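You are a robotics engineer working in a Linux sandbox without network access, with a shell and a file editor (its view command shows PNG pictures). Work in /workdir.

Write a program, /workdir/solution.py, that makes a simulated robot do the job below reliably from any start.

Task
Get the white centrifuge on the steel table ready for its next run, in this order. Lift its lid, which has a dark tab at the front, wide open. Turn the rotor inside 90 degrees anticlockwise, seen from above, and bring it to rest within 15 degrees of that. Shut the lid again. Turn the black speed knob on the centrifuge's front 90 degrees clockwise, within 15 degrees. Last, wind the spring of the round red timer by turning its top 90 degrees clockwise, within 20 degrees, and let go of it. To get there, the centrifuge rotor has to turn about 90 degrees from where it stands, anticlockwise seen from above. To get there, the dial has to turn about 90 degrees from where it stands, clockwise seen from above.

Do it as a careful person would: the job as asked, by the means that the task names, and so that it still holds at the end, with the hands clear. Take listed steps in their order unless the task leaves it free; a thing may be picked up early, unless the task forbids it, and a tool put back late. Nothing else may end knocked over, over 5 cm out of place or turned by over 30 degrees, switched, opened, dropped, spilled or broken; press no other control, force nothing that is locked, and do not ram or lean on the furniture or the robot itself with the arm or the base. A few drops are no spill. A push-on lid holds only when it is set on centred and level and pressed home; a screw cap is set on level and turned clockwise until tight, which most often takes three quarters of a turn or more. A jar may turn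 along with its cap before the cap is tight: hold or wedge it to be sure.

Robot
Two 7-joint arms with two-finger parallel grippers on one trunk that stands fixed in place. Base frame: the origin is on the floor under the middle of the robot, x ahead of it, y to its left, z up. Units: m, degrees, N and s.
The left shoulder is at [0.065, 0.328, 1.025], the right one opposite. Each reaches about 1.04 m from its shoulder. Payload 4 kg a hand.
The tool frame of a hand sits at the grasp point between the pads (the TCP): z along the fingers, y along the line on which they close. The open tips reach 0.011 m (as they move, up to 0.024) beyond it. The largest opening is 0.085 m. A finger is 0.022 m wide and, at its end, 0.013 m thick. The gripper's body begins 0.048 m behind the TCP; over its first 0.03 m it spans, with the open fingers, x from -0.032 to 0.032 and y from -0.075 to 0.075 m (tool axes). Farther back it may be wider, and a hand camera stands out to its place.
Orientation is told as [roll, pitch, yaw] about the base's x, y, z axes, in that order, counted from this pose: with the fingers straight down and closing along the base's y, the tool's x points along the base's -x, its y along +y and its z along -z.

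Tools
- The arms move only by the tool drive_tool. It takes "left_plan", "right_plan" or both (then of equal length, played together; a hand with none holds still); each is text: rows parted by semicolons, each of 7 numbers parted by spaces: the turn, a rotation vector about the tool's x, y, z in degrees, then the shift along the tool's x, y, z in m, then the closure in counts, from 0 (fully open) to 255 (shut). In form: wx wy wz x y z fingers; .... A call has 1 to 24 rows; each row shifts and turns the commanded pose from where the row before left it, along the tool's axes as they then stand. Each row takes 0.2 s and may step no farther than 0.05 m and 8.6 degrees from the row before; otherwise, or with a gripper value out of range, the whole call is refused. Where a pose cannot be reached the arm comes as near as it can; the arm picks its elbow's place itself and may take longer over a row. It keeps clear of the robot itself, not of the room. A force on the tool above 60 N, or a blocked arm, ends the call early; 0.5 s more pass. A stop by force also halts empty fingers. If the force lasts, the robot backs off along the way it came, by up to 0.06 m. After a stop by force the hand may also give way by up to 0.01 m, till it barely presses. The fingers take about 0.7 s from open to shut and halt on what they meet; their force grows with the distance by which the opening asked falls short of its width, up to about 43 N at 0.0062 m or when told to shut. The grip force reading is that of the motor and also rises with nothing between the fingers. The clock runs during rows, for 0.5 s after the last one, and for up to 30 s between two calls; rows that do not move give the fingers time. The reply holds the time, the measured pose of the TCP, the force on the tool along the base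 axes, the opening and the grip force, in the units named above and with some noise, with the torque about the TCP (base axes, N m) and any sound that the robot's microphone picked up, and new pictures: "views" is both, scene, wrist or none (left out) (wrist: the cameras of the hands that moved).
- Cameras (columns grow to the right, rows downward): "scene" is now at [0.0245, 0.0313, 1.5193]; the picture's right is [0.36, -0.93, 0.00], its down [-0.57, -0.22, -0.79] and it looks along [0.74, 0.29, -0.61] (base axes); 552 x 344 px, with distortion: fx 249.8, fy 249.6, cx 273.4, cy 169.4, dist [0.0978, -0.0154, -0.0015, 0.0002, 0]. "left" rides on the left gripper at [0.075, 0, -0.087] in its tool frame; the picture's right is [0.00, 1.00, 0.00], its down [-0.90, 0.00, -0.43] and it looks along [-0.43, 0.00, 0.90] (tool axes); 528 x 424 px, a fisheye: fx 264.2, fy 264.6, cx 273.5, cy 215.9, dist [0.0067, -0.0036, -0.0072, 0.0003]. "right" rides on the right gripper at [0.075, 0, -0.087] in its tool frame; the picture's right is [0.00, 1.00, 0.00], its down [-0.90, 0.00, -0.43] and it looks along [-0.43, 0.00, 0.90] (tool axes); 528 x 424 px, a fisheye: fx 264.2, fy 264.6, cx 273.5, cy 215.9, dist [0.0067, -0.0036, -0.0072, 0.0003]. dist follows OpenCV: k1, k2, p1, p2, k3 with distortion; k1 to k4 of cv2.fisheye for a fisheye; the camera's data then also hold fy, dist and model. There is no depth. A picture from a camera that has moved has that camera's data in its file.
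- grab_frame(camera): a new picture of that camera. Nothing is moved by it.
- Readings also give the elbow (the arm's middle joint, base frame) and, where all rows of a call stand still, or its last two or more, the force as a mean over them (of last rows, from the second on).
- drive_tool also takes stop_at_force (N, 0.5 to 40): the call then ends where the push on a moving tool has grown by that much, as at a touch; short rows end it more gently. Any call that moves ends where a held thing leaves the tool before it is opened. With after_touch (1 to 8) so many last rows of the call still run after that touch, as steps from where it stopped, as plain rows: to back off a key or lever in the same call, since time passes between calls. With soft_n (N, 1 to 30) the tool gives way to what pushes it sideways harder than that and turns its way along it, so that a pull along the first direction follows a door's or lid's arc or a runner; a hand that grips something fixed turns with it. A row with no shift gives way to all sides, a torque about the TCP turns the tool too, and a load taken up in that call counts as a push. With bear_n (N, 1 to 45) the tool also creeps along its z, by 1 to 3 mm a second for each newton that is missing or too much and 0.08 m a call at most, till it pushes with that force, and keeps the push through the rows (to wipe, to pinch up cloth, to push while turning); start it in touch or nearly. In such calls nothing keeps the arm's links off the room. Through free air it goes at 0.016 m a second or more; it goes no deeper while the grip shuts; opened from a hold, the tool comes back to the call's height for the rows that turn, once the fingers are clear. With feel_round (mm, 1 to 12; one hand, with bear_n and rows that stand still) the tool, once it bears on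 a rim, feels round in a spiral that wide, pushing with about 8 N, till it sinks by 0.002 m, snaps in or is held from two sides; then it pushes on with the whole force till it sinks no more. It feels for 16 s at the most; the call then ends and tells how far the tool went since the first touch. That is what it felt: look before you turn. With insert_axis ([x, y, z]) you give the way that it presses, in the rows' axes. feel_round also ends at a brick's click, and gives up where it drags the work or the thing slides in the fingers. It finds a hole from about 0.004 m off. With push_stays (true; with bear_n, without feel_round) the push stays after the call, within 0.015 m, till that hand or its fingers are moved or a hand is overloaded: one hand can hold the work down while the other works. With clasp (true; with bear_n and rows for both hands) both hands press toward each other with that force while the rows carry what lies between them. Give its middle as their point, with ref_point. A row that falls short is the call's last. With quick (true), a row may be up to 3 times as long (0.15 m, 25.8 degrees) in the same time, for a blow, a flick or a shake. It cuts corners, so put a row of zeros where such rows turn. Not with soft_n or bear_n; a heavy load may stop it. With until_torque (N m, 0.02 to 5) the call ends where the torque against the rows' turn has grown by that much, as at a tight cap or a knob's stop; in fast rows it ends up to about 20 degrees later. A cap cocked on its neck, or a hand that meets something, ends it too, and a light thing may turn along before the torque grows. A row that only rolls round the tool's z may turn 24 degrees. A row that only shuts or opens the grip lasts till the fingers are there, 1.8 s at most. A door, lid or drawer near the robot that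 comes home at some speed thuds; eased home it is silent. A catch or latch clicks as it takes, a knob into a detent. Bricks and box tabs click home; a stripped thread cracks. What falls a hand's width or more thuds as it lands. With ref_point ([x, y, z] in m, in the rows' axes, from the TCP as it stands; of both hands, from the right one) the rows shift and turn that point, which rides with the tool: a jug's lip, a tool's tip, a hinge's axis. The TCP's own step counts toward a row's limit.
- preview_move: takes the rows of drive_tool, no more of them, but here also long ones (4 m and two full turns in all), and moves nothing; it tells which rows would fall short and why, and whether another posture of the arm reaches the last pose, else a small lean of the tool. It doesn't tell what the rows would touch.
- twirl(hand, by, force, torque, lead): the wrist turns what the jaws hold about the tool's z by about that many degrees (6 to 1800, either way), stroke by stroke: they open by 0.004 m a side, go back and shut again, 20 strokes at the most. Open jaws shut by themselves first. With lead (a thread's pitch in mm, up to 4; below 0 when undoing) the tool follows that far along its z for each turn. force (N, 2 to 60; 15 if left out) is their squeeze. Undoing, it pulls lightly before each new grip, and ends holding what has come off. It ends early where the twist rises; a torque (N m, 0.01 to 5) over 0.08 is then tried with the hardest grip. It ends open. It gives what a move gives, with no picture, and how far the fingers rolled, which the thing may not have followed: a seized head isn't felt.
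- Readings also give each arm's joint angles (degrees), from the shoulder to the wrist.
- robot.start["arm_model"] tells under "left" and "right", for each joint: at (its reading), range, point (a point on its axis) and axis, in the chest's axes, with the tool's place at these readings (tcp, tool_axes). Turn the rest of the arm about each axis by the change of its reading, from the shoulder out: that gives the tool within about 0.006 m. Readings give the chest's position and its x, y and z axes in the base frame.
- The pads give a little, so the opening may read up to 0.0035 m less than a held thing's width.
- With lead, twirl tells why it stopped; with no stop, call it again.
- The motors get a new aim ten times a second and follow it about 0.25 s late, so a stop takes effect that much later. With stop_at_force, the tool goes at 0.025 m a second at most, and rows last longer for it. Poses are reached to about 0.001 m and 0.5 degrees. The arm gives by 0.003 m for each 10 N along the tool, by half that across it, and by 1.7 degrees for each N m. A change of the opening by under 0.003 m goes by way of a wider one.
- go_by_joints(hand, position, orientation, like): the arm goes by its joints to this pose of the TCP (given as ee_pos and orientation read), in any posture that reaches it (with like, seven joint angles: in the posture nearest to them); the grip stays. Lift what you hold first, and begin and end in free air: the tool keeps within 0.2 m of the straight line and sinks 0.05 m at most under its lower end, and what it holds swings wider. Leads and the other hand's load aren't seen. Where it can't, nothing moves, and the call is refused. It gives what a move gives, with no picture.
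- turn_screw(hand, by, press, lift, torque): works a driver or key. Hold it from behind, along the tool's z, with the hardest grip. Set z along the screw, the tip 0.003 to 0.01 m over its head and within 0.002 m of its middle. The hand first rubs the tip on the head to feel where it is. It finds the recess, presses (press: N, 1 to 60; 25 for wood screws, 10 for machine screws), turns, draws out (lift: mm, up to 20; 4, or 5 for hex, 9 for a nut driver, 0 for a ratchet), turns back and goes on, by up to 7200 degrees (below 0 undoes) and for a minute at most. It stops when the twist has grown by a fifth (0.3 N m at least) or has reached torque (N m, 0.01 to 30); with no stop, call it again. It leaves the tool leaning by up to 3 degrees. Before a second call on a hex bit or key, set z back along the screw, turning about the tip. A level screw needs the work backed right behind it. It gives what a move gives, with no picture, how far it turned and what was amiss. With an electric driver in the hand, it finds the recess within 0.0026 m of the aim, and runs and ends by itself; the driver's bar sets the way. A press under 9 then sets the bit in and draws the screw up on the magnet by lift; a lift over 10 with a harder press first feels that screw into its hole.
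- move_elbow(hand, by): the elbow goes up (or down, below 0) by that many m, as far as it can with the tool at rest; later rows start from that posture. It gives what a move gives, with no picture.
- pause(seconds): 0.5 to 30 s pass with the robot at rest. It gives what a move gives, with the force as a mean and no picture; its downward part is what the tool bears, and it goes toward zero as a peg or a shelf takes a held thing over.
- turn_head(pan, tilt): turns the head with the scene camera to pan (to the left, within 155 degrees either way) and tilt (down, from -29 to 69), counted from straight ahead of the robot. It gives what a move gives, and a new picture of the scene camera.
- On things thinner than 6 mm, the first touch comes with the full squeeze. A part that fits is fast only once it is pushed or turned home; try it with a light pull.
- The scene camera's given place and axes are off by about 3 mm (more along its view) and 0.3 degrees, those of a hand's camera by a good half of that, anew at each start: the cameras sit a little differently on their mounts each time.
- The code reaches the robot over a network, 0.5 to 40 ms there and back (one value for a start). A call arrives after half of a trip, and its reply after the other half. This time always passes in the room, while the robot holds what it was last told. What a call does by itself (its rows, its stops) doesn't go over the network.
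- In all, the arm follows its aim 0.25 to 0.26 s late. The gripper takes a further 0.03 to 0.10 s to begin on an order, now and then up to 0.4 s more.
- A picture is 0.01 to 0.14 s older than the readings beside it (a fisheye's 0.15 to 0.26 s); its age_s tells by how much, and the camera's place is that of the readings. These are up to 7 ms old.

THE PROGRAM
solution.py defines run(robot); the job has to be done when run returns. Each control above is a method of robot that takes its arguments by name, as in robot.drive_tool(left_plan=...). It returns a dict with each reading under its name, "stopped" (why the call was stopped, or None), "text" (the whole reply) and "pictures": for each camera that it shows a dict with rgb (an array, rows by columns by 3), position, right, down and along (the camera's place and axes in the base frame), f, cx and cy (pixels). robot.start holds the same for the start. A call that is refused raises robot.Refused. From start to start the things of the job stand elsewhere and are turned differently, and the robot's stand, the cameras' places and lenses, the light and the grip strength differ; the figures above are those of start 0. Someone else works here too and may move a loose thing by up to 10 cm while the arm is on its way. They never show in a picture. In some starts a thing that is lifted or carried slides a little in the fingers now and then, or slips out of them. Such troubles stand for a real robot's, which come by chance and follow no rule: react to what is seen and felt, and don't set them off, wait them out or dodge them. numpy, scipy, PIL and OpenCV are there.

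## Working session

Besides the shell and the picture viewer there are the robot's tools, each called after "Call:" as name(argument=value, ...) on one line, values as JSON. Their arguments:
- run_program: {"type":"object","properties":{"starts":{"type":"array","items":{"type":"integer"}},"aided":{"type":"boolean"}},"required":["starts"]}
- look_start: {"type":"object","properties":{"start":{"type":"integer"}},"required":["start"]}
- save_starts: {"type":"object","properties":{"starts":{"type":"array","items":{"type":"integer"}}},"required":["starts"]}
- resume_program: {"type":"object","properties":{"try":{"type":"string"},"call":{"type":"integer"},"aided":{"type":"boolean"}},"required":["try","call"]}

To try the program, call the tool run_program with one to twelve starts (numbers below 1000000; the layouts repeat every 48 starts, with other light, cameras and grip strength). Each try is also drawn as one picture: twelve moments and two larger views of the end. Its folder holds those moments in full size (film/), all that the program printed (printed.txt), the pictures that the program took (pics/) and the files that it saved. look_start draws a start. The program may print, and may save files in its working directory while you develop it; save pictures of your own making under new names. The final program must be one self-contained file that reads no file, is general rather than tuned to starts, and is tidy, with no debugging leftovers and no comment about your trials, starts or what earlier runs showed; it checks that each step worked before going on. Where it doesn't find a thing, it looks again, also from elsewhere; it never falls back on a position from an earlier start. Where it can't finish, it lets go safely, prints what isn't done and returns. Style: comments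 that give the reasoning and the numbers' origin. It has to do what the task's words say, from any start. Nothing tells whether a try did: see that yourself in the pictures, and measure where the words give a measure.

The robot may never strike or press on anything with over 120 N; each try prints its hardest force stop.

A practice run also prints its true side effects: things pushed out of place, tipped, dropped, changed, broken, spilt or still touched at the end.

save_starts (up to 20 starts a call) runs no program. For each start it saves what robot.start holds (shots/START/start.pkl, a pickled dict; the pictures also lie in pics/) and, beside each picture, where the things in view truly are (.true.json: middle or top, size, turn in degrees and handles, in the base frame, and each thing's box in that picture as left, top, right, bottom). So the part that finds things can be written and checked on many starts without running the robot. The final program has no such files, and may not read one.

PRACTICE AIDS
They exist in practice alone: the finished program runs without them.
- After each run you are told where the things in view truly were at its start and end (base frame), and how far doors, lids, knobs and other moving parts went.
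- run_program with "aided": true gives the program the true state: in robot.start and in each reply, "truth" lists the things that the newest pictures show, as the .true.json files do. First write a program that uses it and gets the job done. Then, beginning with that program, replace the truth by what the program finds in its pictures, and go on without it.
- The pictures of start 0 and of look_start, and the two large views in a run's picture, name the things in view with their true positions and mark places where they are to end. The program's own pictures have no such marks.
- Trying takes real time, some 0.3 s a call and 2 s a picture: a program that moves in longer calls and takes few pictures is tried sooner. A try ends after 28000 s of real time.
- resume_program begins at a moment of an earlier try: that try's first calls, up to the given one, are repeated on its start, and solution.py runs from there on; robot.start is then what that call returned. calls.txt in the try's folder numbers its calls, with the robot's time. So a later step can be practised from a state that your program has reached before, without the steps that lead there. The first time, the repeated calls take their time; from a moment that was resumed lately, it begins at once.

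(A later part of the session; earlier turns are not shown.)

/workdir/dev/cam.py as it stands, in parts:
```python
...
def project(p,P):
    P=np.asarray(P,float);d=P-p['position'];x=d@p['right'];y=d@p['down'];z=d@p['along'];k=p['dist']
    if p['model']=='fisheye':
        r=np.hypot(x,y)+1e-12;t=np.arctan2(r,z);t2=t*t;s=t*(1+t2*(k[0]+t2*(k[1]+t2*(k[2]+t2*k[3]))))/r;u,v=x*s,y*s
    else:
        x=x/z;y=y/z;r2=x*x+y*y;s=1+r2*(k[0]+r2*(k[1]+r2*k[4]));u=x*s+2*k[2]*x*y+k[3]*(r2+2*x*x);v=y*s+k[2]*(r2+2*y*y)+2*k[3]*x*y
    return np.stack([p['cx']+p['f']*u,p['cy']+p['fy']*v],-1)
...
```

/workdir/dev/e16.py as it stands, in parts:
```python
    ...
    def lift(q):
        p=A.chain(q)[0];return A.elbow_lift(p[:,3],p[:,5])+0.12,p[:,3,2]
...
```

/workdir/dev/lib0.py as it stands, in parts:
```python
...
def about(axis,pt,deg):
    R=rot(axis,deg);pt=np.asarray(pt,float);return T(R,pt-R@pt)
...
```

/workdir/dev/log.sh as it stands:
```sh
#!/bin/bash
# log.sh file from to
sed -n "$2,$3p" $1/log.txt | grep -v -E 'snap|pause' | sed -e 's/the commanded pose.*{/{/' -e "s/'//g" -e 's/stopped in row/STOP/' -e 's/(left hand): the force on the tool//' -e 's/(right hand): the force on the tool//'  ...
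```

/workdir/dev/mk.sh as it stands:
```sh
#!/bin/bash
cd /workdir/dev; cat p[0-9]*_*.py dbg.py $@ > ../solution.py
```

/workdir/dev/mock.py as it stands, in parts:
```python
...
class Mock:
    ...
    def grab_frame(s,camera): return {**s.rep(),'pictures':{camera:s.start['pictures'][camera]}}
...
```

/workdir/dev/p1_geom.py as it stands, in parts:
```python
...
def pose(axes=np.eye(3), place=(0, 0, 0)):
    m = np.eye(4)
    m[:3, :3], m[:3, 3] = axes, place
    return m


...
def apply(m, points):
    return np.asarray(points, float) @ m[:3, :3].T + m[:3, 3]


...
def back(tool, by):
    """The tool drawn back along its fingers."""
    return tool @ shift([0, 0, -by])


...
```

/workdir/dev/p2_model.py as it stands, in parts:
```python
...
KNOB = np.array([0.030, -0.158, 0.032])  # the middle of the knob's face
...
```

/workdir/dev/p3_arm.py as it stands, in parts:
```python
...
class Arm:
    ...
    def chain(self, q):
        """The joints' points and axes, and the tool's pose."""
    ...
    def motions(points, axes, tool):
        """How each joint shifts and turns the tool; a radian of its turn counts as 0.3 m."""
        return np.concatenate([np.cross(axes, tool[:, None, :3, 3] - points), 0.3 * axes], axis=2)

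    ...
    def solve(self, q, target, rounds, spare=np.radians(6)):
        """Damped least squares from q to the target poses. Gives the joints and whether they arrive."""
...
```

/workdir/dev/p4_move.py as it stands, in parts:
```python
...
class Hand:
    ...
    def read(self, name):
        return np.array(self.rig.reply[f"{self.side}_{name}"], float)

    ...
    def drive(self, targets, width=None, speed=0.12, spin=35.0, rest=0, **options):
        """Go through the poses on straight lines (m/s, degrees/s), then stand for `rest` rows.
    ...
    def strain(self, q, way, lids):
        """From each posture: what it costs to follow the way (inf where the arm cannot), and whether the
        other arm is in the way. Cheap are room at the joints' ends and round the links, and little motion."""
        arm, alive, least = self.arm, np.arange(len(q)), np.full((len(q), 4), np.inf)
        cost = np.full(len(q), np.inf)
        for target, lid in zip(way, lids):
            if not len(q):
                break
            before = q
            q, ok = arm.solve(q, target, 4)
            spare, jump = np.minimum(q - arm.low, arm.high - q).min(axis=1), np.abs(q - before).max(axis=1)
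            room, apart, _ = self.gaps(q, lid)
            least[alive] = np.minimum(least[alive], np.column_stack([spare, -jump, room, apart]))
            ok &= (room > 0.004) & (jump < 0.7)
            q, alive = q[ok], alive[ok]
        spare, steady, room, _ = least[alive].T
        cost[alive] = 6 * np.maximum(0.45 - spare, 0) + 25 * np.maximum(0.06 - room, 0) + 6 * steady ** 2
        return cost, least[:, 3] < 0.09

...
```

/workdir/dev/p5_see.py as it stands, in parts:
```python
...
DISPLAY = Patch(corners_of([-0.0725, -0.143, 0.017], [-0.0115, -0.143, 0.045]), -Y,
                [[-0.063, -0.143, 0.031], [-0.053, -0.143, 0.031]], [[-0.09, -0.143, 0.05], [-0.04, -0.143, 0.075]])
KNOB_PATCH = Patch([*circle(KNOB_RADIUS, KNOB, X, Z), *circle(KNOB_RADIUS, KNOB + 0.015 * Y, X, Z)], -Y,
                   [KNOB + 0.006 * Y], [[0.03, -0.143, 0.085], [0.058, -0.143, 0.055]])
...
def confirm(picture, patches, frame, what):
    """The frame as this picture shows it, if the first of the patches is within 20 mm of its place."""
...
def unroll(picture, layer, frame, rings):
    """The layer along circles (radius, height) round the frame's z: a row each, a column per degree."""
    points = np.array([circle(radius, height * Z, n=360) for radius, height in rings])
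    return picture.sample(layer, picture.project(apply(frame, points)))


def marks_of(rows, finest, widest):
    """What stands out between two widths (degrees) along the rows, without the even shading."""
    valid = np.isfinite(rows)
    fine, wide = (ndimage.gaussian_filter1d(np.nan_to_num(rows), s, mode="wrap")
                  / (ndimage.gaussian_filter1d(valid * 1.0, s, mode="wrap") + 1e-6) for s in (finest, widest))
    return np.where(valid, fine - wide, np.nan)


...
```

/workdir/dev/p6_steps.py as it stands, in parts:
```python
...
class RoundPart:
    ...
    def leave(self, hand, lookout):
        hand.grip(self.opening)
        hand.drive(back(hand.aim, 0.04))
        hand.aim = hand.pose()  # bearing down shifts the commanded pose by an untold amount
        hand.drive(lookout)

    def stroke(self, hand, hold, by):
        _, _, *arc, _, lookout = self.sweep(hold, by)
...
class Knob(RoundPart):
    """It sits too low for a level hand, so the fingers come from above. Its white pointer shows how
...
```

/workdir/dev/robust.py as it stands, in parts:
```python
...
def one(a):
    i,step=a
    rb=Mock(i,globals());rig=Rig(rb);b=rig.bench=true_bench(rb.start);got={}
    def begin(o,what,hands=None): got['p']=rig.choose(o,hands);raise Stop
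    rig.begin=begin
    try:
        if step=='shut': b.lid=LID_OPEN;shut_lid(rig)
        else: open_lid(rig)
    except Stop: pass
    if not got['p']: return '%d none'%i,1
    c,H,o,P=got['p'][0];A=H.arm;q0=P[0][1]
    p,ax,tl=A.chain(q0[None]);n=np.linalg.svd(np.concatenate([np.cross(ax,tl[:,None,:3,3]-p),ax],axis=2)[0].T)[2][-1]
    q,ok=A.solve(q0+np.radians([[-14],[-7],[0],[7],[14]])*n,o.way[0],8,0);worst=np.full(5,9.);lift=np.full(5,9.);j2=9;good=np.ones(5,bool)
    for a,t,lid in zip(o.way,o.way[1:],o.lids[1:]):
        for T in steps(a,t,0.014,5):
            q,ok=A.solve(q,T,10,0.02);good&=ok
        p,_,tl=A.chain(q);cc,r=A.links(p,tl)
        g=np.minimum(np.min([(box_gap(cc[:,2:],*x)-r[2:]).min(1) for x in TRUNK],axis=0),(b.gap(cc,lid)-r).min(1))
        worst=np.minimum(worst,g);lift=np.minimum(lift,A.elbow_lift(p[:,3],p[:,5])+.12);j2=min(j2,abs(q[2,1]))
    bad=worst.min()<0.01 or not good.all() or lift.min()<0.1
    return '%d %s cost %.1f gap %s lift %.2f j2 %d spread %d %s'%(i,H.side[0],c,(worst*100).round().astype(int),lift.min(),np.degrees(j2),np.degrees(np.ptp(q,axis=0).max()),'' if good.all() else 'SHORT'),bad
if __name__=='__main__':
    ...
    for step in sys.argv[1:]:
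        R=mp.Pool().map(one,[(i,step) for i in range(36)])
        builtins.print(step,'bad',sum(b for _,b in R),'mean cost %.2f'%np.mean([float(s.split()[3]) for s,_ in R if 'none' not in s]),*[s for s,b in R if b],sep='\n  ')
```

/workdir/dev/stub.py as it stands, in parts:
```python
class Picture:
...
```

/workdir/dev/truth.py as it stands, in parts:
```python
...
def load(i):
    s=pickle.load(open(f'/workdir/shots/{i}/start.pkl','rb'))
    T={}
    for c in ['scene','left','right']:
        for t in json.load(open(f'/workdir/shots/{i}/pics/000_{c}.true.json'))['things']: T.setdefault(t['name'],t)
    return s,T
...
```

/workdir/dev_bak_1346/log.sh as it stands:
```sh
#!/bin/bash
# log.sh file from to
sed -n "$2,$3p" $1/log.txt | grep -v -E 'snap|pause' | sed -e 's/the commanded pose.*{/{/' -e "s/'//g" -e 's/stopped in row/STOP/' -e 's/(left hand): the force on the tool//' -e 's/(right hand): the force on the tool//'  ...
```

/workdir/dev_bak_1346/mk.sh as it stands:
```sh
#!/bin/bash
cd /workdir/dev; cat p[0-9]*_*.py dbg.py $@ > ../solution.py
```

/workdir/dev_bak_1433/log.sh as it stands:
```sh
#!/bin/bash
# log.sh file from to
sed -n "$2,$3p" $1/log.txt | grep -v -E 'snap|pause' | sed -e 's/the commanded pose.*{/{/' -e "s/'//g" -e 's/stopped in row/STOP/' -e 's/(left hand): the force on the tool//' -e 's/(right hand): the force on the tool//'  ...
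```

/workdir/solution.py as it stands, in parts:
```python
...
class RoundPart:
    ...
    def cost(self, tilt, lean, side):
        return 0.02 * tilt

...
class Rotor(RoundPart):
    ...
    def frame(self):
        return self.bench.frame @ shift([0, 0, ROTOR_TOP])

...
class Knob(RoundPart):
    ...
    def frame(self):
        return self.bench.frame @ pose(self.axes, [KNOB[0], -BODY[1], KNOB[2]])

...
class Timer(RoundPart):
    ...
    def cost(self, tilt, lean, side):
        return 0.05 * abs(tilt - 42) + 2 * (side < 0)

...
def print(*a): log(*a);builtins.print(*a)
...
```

Call:
run_program(starts=[240,242,243,244,255,257,275,259])

```text
start 240: the program ran to its end; ended at 290 s after 183 calls; force stops 0; side effects: none; picture: runs/041_start240/film.png
truly, at the start (base frame, m): centrifuge lid middle [0.671, 0.176, 1.076], turned to -0.0 degrees (shut 0.0, open 100.0); centrifuge speed knob middle [0.587, 0.05, 0.932], turned to 0.0 degrees (shut 0.0, open 270.0); dial middle [0.572, -0.039, 0.948], turned to 0.0 degrees (shut 0.0, open 355.0); centrifuge middle [0.673, 0.178, 0.98], turned -45.0 degrees; lab timer middle [0.572, -0.039, 0.917], turned 169.0 degrees
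truly, at the end (base frame, m): centrifuge lid middle [0.671, 0.176, 1.076], turned to -0.0 degrees (shut 0.0, open 100.0); centrifuge speed knob middle [0.587, 0.05, 0.932], turned to 99.9 degrees (shut 0.0, open 270.0); dial middle [0.572, -0.034, 0.948], turned to 87.9 degrees (shut 0.0, open 355.0); lab timer middle [0.572, -0.034, 0.917], turned 168.0 degrees
truly, parts that move: centrifuge lid turns from 0 (shut) to 100 (open) degrees: -0 at the start, -0 to 100 on the way, -0 at the end; centrifuge speed knob turns from 0 (shut) to 270 (open) degrees: 0 at the start, 0 to 99.9 on the way, 99.9 at the end; dial turns from 0 (shut) to 355 (open) degrees: 0 at the start, 0 to 89.3 on the way, 87.9 at the end; centrifuge power button slides from 0 (shut) to 2 (open) mm: -0 at the start, -0 to -0 on the way, -0 at the end; centrifuge rotor turns from 0 (shut) to 180 (open) degrees: -0 at the start, -0 to 90.3 on the way, 90.3 at the end
Done: rotor 90 degrees anticlockwise, speed knob 92 and timer 93 degrees clockwise, lid shut.

start 242: the program ran to its end; ended at 292 s after 178 calls; force stops 0; side effects: none; picture: runs/041_start242/film.png
truly, at the start (base frame, m): centrifuge lid middle [0.707, 0.141, 1.076], turned to -0.0 degrees (shut 0.0, open 100.0); centrifuge speed knob middle [0.623, 0.015, 0.932], turned to 0.0 degrees (shut 0.0, open 270.0); dial middle [0.479, 0.049, 0.948], turned to 0.0 degrees (shut 0.0, open 355.0); lab timer middle [0.479, 0.049, 0.917], turned 127.0 degrees; centrifuge middle [0.709, 0.143, 0.98], turned -45.0 degrees
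truly, at the end (base frame, m): centrifuge lid middle [0.707, 0.141, 1.076], turned to -0.0 degrees (shut 0.0, open 100.0); centrifuge speed knob middle [0.623, 0.015, 0.932], turned to 90.4 degrees (shut 0.0, open 270.0); dial middle [0.482, 0.051, 0.948], turned to 89.4 degrees (shut 0.0, open 355.0)
truly, parts that move: centrifuge lid turns from 0 (shut) to 100 (open) degrees: -0 at the start, -0 to 100 on the way, -0 at the end; centrifuge speed knob turns from 0 (shut) to 270 (open) degrees: 0 at the start, 0 to 90.4 on the way, 90.4 at the end; dial turns from 0 (shut) to 355 (open) degrees: 0 at the start, 0 to 91.4 on the way, 89.4 at the end; centrifuge power button slides from 0 (shut) to 2 (open) mm: -0 at the start, -0 to -0 on the way, -0 at the end; centrifuge rotor turns from 0 (shut) to 180 (open) degrees: -0 at the start, -0 to 89.9 on the way, 89.9 at the end; lab balance tare button slides from 0 (shut) to 2 (open) mm: -0 at the start, -0 to -0 on the way, -0 at the end
Done: rotor 90 degrees anticlockwise, speed knob 91 and timer 94 degrees clockwise, lid shut.

start 243: the program ran to its end; ended at 279 s after 172 calls; force stops 0; side effects: none; picture: runs/041_start243/film.png
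truly, at the start (base frame, m): centrifuge lid middle [0.707, 0.141, 1.076], turned to -0.0 degrees (shut 0.0, open 100.0); centrifuge speed knob middle [0.623, 0.015, 0.932], turned to 0.0 degrees (shut 0.0, open 270.0); dial middle [0.939, -0.396, 0.948], turned to 0.0 degrees (shut 0.0, open 355.0); centrifuge middle [0.709, 0.143, 0.98], turned -45.0 degrees
truly, at the end (base frame, m): centrifuge lid middle [0.707, 0.141, 1.076], turned to -0.0 degrees (shut 0.0, open 100.0); centrifuge speed knob middle [0.623, 0.015, 0.932], turned to 89.9 degrees (shut 0.0, open 270.0); dial middle [0.943, -0.398, 0.948], turned to 91.4 degrees (shut 0.0, open 355.0)
truly, parts that move: centrifuge lid turns from 0 (shut) to 100 (open) degrees: -0 at the start, -0 to 100 on the way, -0 at the end; centrifuge speed knob turns from 0 (shut) to 270 (open) degrees: 0 at the start, 0 to 89.9 on the way, 89.9 at the end; dial turns from 0 (shut) to 355 (open) degrees: 0 at the start, 0 to 93.1 on the way, 91.4 at the end; centrifuge power button slides from 0 (shut) to 2 (open) mm: -0 at the start, -0 to -0 on the way, -0 at the end; centrifuge rotor turns from 0 (shut) to 180 (open) degrees: -0 at the start, -0 to 90.7 on the way, 90.7 at the end; lab balance side door slides from 0 (shut) to 108 (open) mm: 0 at the start, 0 to 0 on the way, 0 at the end; stirrer plate heat dial turns from 270 (shut) to 0 (open) degrees: 270 at the start, 270 to 270 on the way, 270 at the end; lab balance tare button slides from 0 (shut) to 2 (open) mm: -0 at the start, -0 to -0 on the way, -0 at the end
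Done: rotor 91 degrees anticlockwise, speed knob 91 and timer 94 degrees clockwise, lid shut.

start 244: the program ran to its end; ended at 307 s after 205 calls; force stops 0; side effects: none; picture: runs/041_start244/film.png
truly, at the start (base frame, m): centrifuge lid middle [0.549, -0.35, 1.076], turned to -0.0 degrees (shut 0.0, open 100.0); centrifuge speed knob middle [0.401, -0.38, 0.932], turned to 0.0 degrees (shut 0.0, open 270.0); dial middle [0.338, -0.32, 0.948], turned to 0.0 degrees (shut 0.0, open 355.0); lab timer middle [0.338, -0.32, 0.917], turned -69.0 degrees; centrifuge power button middle [0.407, -0.434, 0.926], slid to -0.0 (shut 0.0, open 0.002); centrifuge middle [0.552, -0.35, 0.98], turned -90.0 degrees
truly, at the end (base frame, m): centrifuge lid middle [0.549, -0.35, 1.076], turned to -0.0 degrees (shut 0.0, open 100.0); centrifuge speed knob middle [0.401, -0.38, 0.932], turned to 89.4 degrees (shut 0.0, open 270.0); dial middle [0.338, -0.324, 0.948], turned to 87.9 degrees (shut 0.0, open 355.0); centrifuge power button middle [0.407, -0.434, 0.926], slid to -0.0 (shut 0.0, open 0.002); lab timer middle [0.338, -0.324, 0.917], turned -72.0 degrees; centrifuge middle [0.552, -0.35, 0.98], turned -90.0 degrees; balance pan middle [0.571, -0.9, 0.993], turned -90.0 degrees
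truly, parts that move: centrifuge lid turns from 0 (shut) to 100 (open) degrees: -0 at the start, -0 to 100 on the way, -0 at the end; centrifuge speed knob turns from 0 (shut) to 270 (open) degrees: 0 at the start, 0 to 89.4 on the way, 89.4 at the end; dial turns from 0 (shut) to 355 (open) degrees: 0 at the start, 0 to 90.3 on the way, 87.9 at the end; centrifuge power button slides from 0 (shut) to 2 (open) mm: -0 at the start, -0 to -0 on the way, -0 at the end; centrifuge rotor turns from 0 (shut) to 180 (open) degrees: -0 at the start, -0 to 89.8 on the way, 89.8 at the end; lab balance tare button slides from 0 (shut) to 2 (open) mm: -0 at the start, -0 to -0 on the way, -0 at the end
Done: rotor 90 degrees anticlockwise, speed knob 91 and timer 93 degrees clockwise, lid shut.

start 255: the program ran to its end; ended at 302 s after 182 calls; force stops 0; side effects: none; picture: runs/041_start255/film.png
truly, at the start (base frame, m): centrifuge lid middle [0.707, 0.141, 1.076], turned to -0.0 degrees (shut 0.0, open 100.0); centrifuge speed knob middle [0.623, 0.015, 0.932], turned to 0.0 degrees (shut 0.0, open 270.0); dial middle [0.799, -0.222, 0.948], turned to 0.0 degrees (shut 0.0, open 355.0); centrifuge middle [0.709, 0.143, 0.98], turned -45.0 degrees
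truly, at the end (base frame, m): centrifuge lid middle [0.707, 0.141, 1.076], turned to -0.0 degrees (shut 0.0, open 100.0); centrifuge speed knob middle [0.623, 0.015, 0.932], turned to 90.2 degrees (shut 0.0, open 270.0); dial middle [0.8, -0.22, 0.948], turned to 84.6 degrees (shut 0.0, open 355.0)
truly, parts that move: centrifuge lid turns from 0 (shut) to 100 (open) degrees: -0 at the start, -0 to 100 on the way, -0 at the end; centrifuge speed knob turns from 0 (shut) to 270 (open) degrees: 0 at the start, 0 to 90.2 on the way, 90.2 at the end; dial turns from 0 (shut) to 355 (open) degrees: 0 at the start, 0 to 86.3 on the way, 84.6 at the end; centrifuge power button slides from 0 (shut) to 2 (open) mm: -0 at the start, -0 to -0 on the way, -0 at the end; centrifuge rotor turns from 0 (shut) to 180 (open) degrees: -0 at the start, -0 to 90.6 on the way, 90.6 at the end; lab balance tare button slides from 0 (shut) to 2 (open) mm: -0 at the start, -0 to -0 on the way, -0 at the end; lab balance side door slides from 0 (shut) to 108 (open) mm: 0 at the start, 0 to 0 on the way, 0 at the end
Done: rotor 90 degrees anticlockwise, speed knob 90 and timer 93 degrees clockwise, lid shut.

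start 257: the program ran to its end; ended at 248 s after 163 calls; force stops 0; side effects: none; picture: runs/041_start257/film.png
truly, at the start (base frame, m): centrifuge lid middle [0.649, 0.15, 1.076], turned to -0.0 degrees (shut 0.0, open 100.0); centrifuge speed knob middle [0.501, 0.12, 0.932], turned to 0.0 degrees (shut 0.0, open 270.0); dial middle [0.666, -0.096, 0.948], turned to 0.0 degrees (shut 0.0, open 355.0); lab balance tare button middle [0.551, -0.46, 0.961], slid to -0.0 (shut 0.0, open 0.002); bottle cap middle [0.45, -0.62, 1.069], turned -90.0 degrees; balance pan middle [0.671, -0.4, 0.993], turned -90.0 degrees; waste bottle middle [0.45, -0.62, 0.988], turned -90.0 degrees; lab balance side door middle [0.67, -0.501, 1.092], slid to 0.0 (shut 0.0, open 0.108); centrifuge power button middle [0.507, 0.066, 0.926], slid to -0.0 (shut 0.0, open 0.002); centrifuge middle [0.652, 0.15, 0.98], turned -90.0 degrees; lab timer middle [0.666, -0.096, 0.917], turned 29.0 degrees
truly, at the end (base frame, m): centrifuge lid middle [0.649, 0.15, 1.076], turned to -0.0 degrees (shut 0.0, open 100.0); centrifuge speed knob middle [0.501, 0.12, 0.932], turned to 89.4 degrees (shut 0.0, open 270.0); dial middle [0.669, -0.103, 0.948], turned to 89.8 degrees (shut 0.0, open 355.0); bottle cap middle [0.45, -0.62, 1.069], turned -90.0 degrees; waste bottle middle [0.45, -0.62, 0.988], turned -90.0 degrees; centrifuge power button middle [0.507, 0.066, 0.926], slid to -0.0 (shut 0.0, open 0.002); centrifuge middle [0.652, 0.15, 0.98], turned -90.0 degrees; stirrer plate heat dial middle [0.513, -0.755, 0.95], turned to 270.0 degrees (shut 270.0, open 0.0)
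truly, parts that move: centrifuge lid turns from 0 (shut) to 100 (open) degrees: -0 at the start, -0 to 100 on the way, -0 at the end; centrifuge speed knob turns from 0 (shut) to 270 (open) degrees: 0 at the start, 0 to 89.4 on the way, 89.4 at the end; dial turns from 0 (shut) to 355 (open) degrees: 0 at the start, 0 to 91.5 on the way, 89.8 at the end; lab balance tare button slides from 0 (shut) to 2 (open) mm: -0 at the start, -0 to -0 on the way, -0 at the end; lab balance side door slides from 0 (shut) to 108 (open) mm: 0 at the start, 0 to 0 on the way, 0 at the end; centrifuge power button slides from 0 (shut) to 2 (open) mm: -0 at the start, -0 to -0 on the way, -0 at the end; centrifuge rotor turns from 0 (shut) to 180 (open) degrees: 0 at the start, 0 to 90.3 on the way, 90.3 at the end; stirrer plate heat dial turns from 270 (shut) to 0 (open) degrees: 270 at the start, 270 to 270 on the way, 270 at the end
Done: rotor 90 degrees anticlockwise, speed knob 90 and timer 94 degrees clockwise, lid shut.

start 275: the program ran to its end; ended at 278 s after 171 calls; force stops 0; side effects: none; picture: runs/041_start275/film.png
truly, at the start (base frame, m): centrifuge lid middle [0.707, 0.141, 1.076], turned to -0.0 degrees (shut 0.0, open 100.0); centrifuge speed knob middle [0.623, 0.015, 0.932], turned to 0.0 degrees (shut 0.0, open 270.0); dial middle [0.783, -0.242, 0.948], turned to 0.0 degrees (shut 0.0, open 355.0); centrifuge middle [0.709, 0.143, 0.98], turned -45.0 degrees
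truly, at the end (base frame, m): centrifuge lid middle [0.707, 0.141, 1.076], turned to -0.0 degrees (shut 0.0, open 100.0); centrifuge speed knob middle [0.623, 0.015, 0.932], turned to 89.7 degrees (shut 0.0, open 270.0); dial middle [0.789, -0.245, 0.948], turned to 89.0 degrees (shut 0.0, open 355.0)
truly, parts that move: centrifuge lid turns from 0 (shut) to 100 (open) degrees: -0 at the start, -0 to 100 on the way, -0 at the end; centrifuge speed knob turns from 0 (shut) to 270 (open) degrees: 0 at the start, 0 to 89.7 on the way, 89.7 at the end; dial turns from 0 (shut) to 355 (open) degrees: 0 at the start, 0 to 90.7 on the way, 89 at the end; centrifuge power button slides from 0 (shut) to 2 (open) mm: -0 at the start, -0 to -0 on the way, -0 at the end; centrifuge rotor turns from 0 (shut) to 180 (open) degrees: 0 at the start, 0 to 90 on the way, 90 at the end; lab balance side door slides from 0 (shut) to 108 (open) mm: 0 at the start, 0 to 0 on the way, 0 at the end; lab balance tare button slides from 0 (shut) to 2 (open) mm: -0 at the start, -0 to -0 on the way, -0 at the end
Done: rotor 90 degrees anticlockwise, speed knob 89 and timer 94 degrees clockwise, lid shut.

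start 259: the program ran to its end; ended at 254 s after 171 calls; force stops 0; side effects: none; picture: runs/041_start259/film.png
truly, at the start (base frame, m): centrifuge lid middle [0.45, 0.599, 1.076], turned to -0.0 degrees (shut 0.0, open 100.0); centrifuge speed knob middle [0.48, 0.451, 0.932], turned to 0.0 degrees (shut 0.0, open 270.0); dial middle [0.684, 0.359, 0.948], turned to 0.0 degrees (shut 0.0, open 355.0); centrifuge middle [0.45, 0.602, 0.98], turned 0.0 degrees; centrifuge plug middle [0.35, 0.938, 1.1], turned 0.0 degrees; centrifuge cord middle [0.376, 0.87, 0.943]
truly, at the end (base frame, m): centrifuge lid middle [0.45, 0.599, 1.076], turned to -0.0 degrees (shut 0.0, open 100.0); centrifuge speed knob middle [0.48, 0.451, 0.932], turned to 90.2 degrees (shut 0.0, open 270.0); dial middle [0.687, 0.359, 0.948], turned to 91.1 degrees (shut 0.0, open 355.0); centrifuge middle [0.45, 0.602, 0.98], turned 0.0 degrees; centrifuge plug middle [0.35, 0.938, 1.1], turned 0.0 degrees; centrifuge cord middle [0.376, 0.87, 0.943]
truly, parts that move: centrifuge lid turns from 0 (shut) to 100 (open) degrees: -0 at the start, -0 to 100 on the way, -0 at the end; centrifuge speed knob turns from 0 (shut) to 270 (open) degrees: 0 at the start, 0 to 90.2 on the way, 90.2 at the end; dial turns from 0 (shut) to 355 (open) degrees: 0 at the start, 0 to 93.2 on the way, 91.1 at the end; centrifuge power button slides from 0 (shut) to 2 (open) mm: -0 at the start, -0 to -0 on the way, -0 at the end; centrifuge rotor turns from 0 (shut) to 180 (open) degrees: 0 at the start, 0 to 90.1 on the way, 90.1 at the end
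Done: rotor 90 degrees anticlockwise, speed knob 89 and timer 95 degrees clockwise, lid shut.
```

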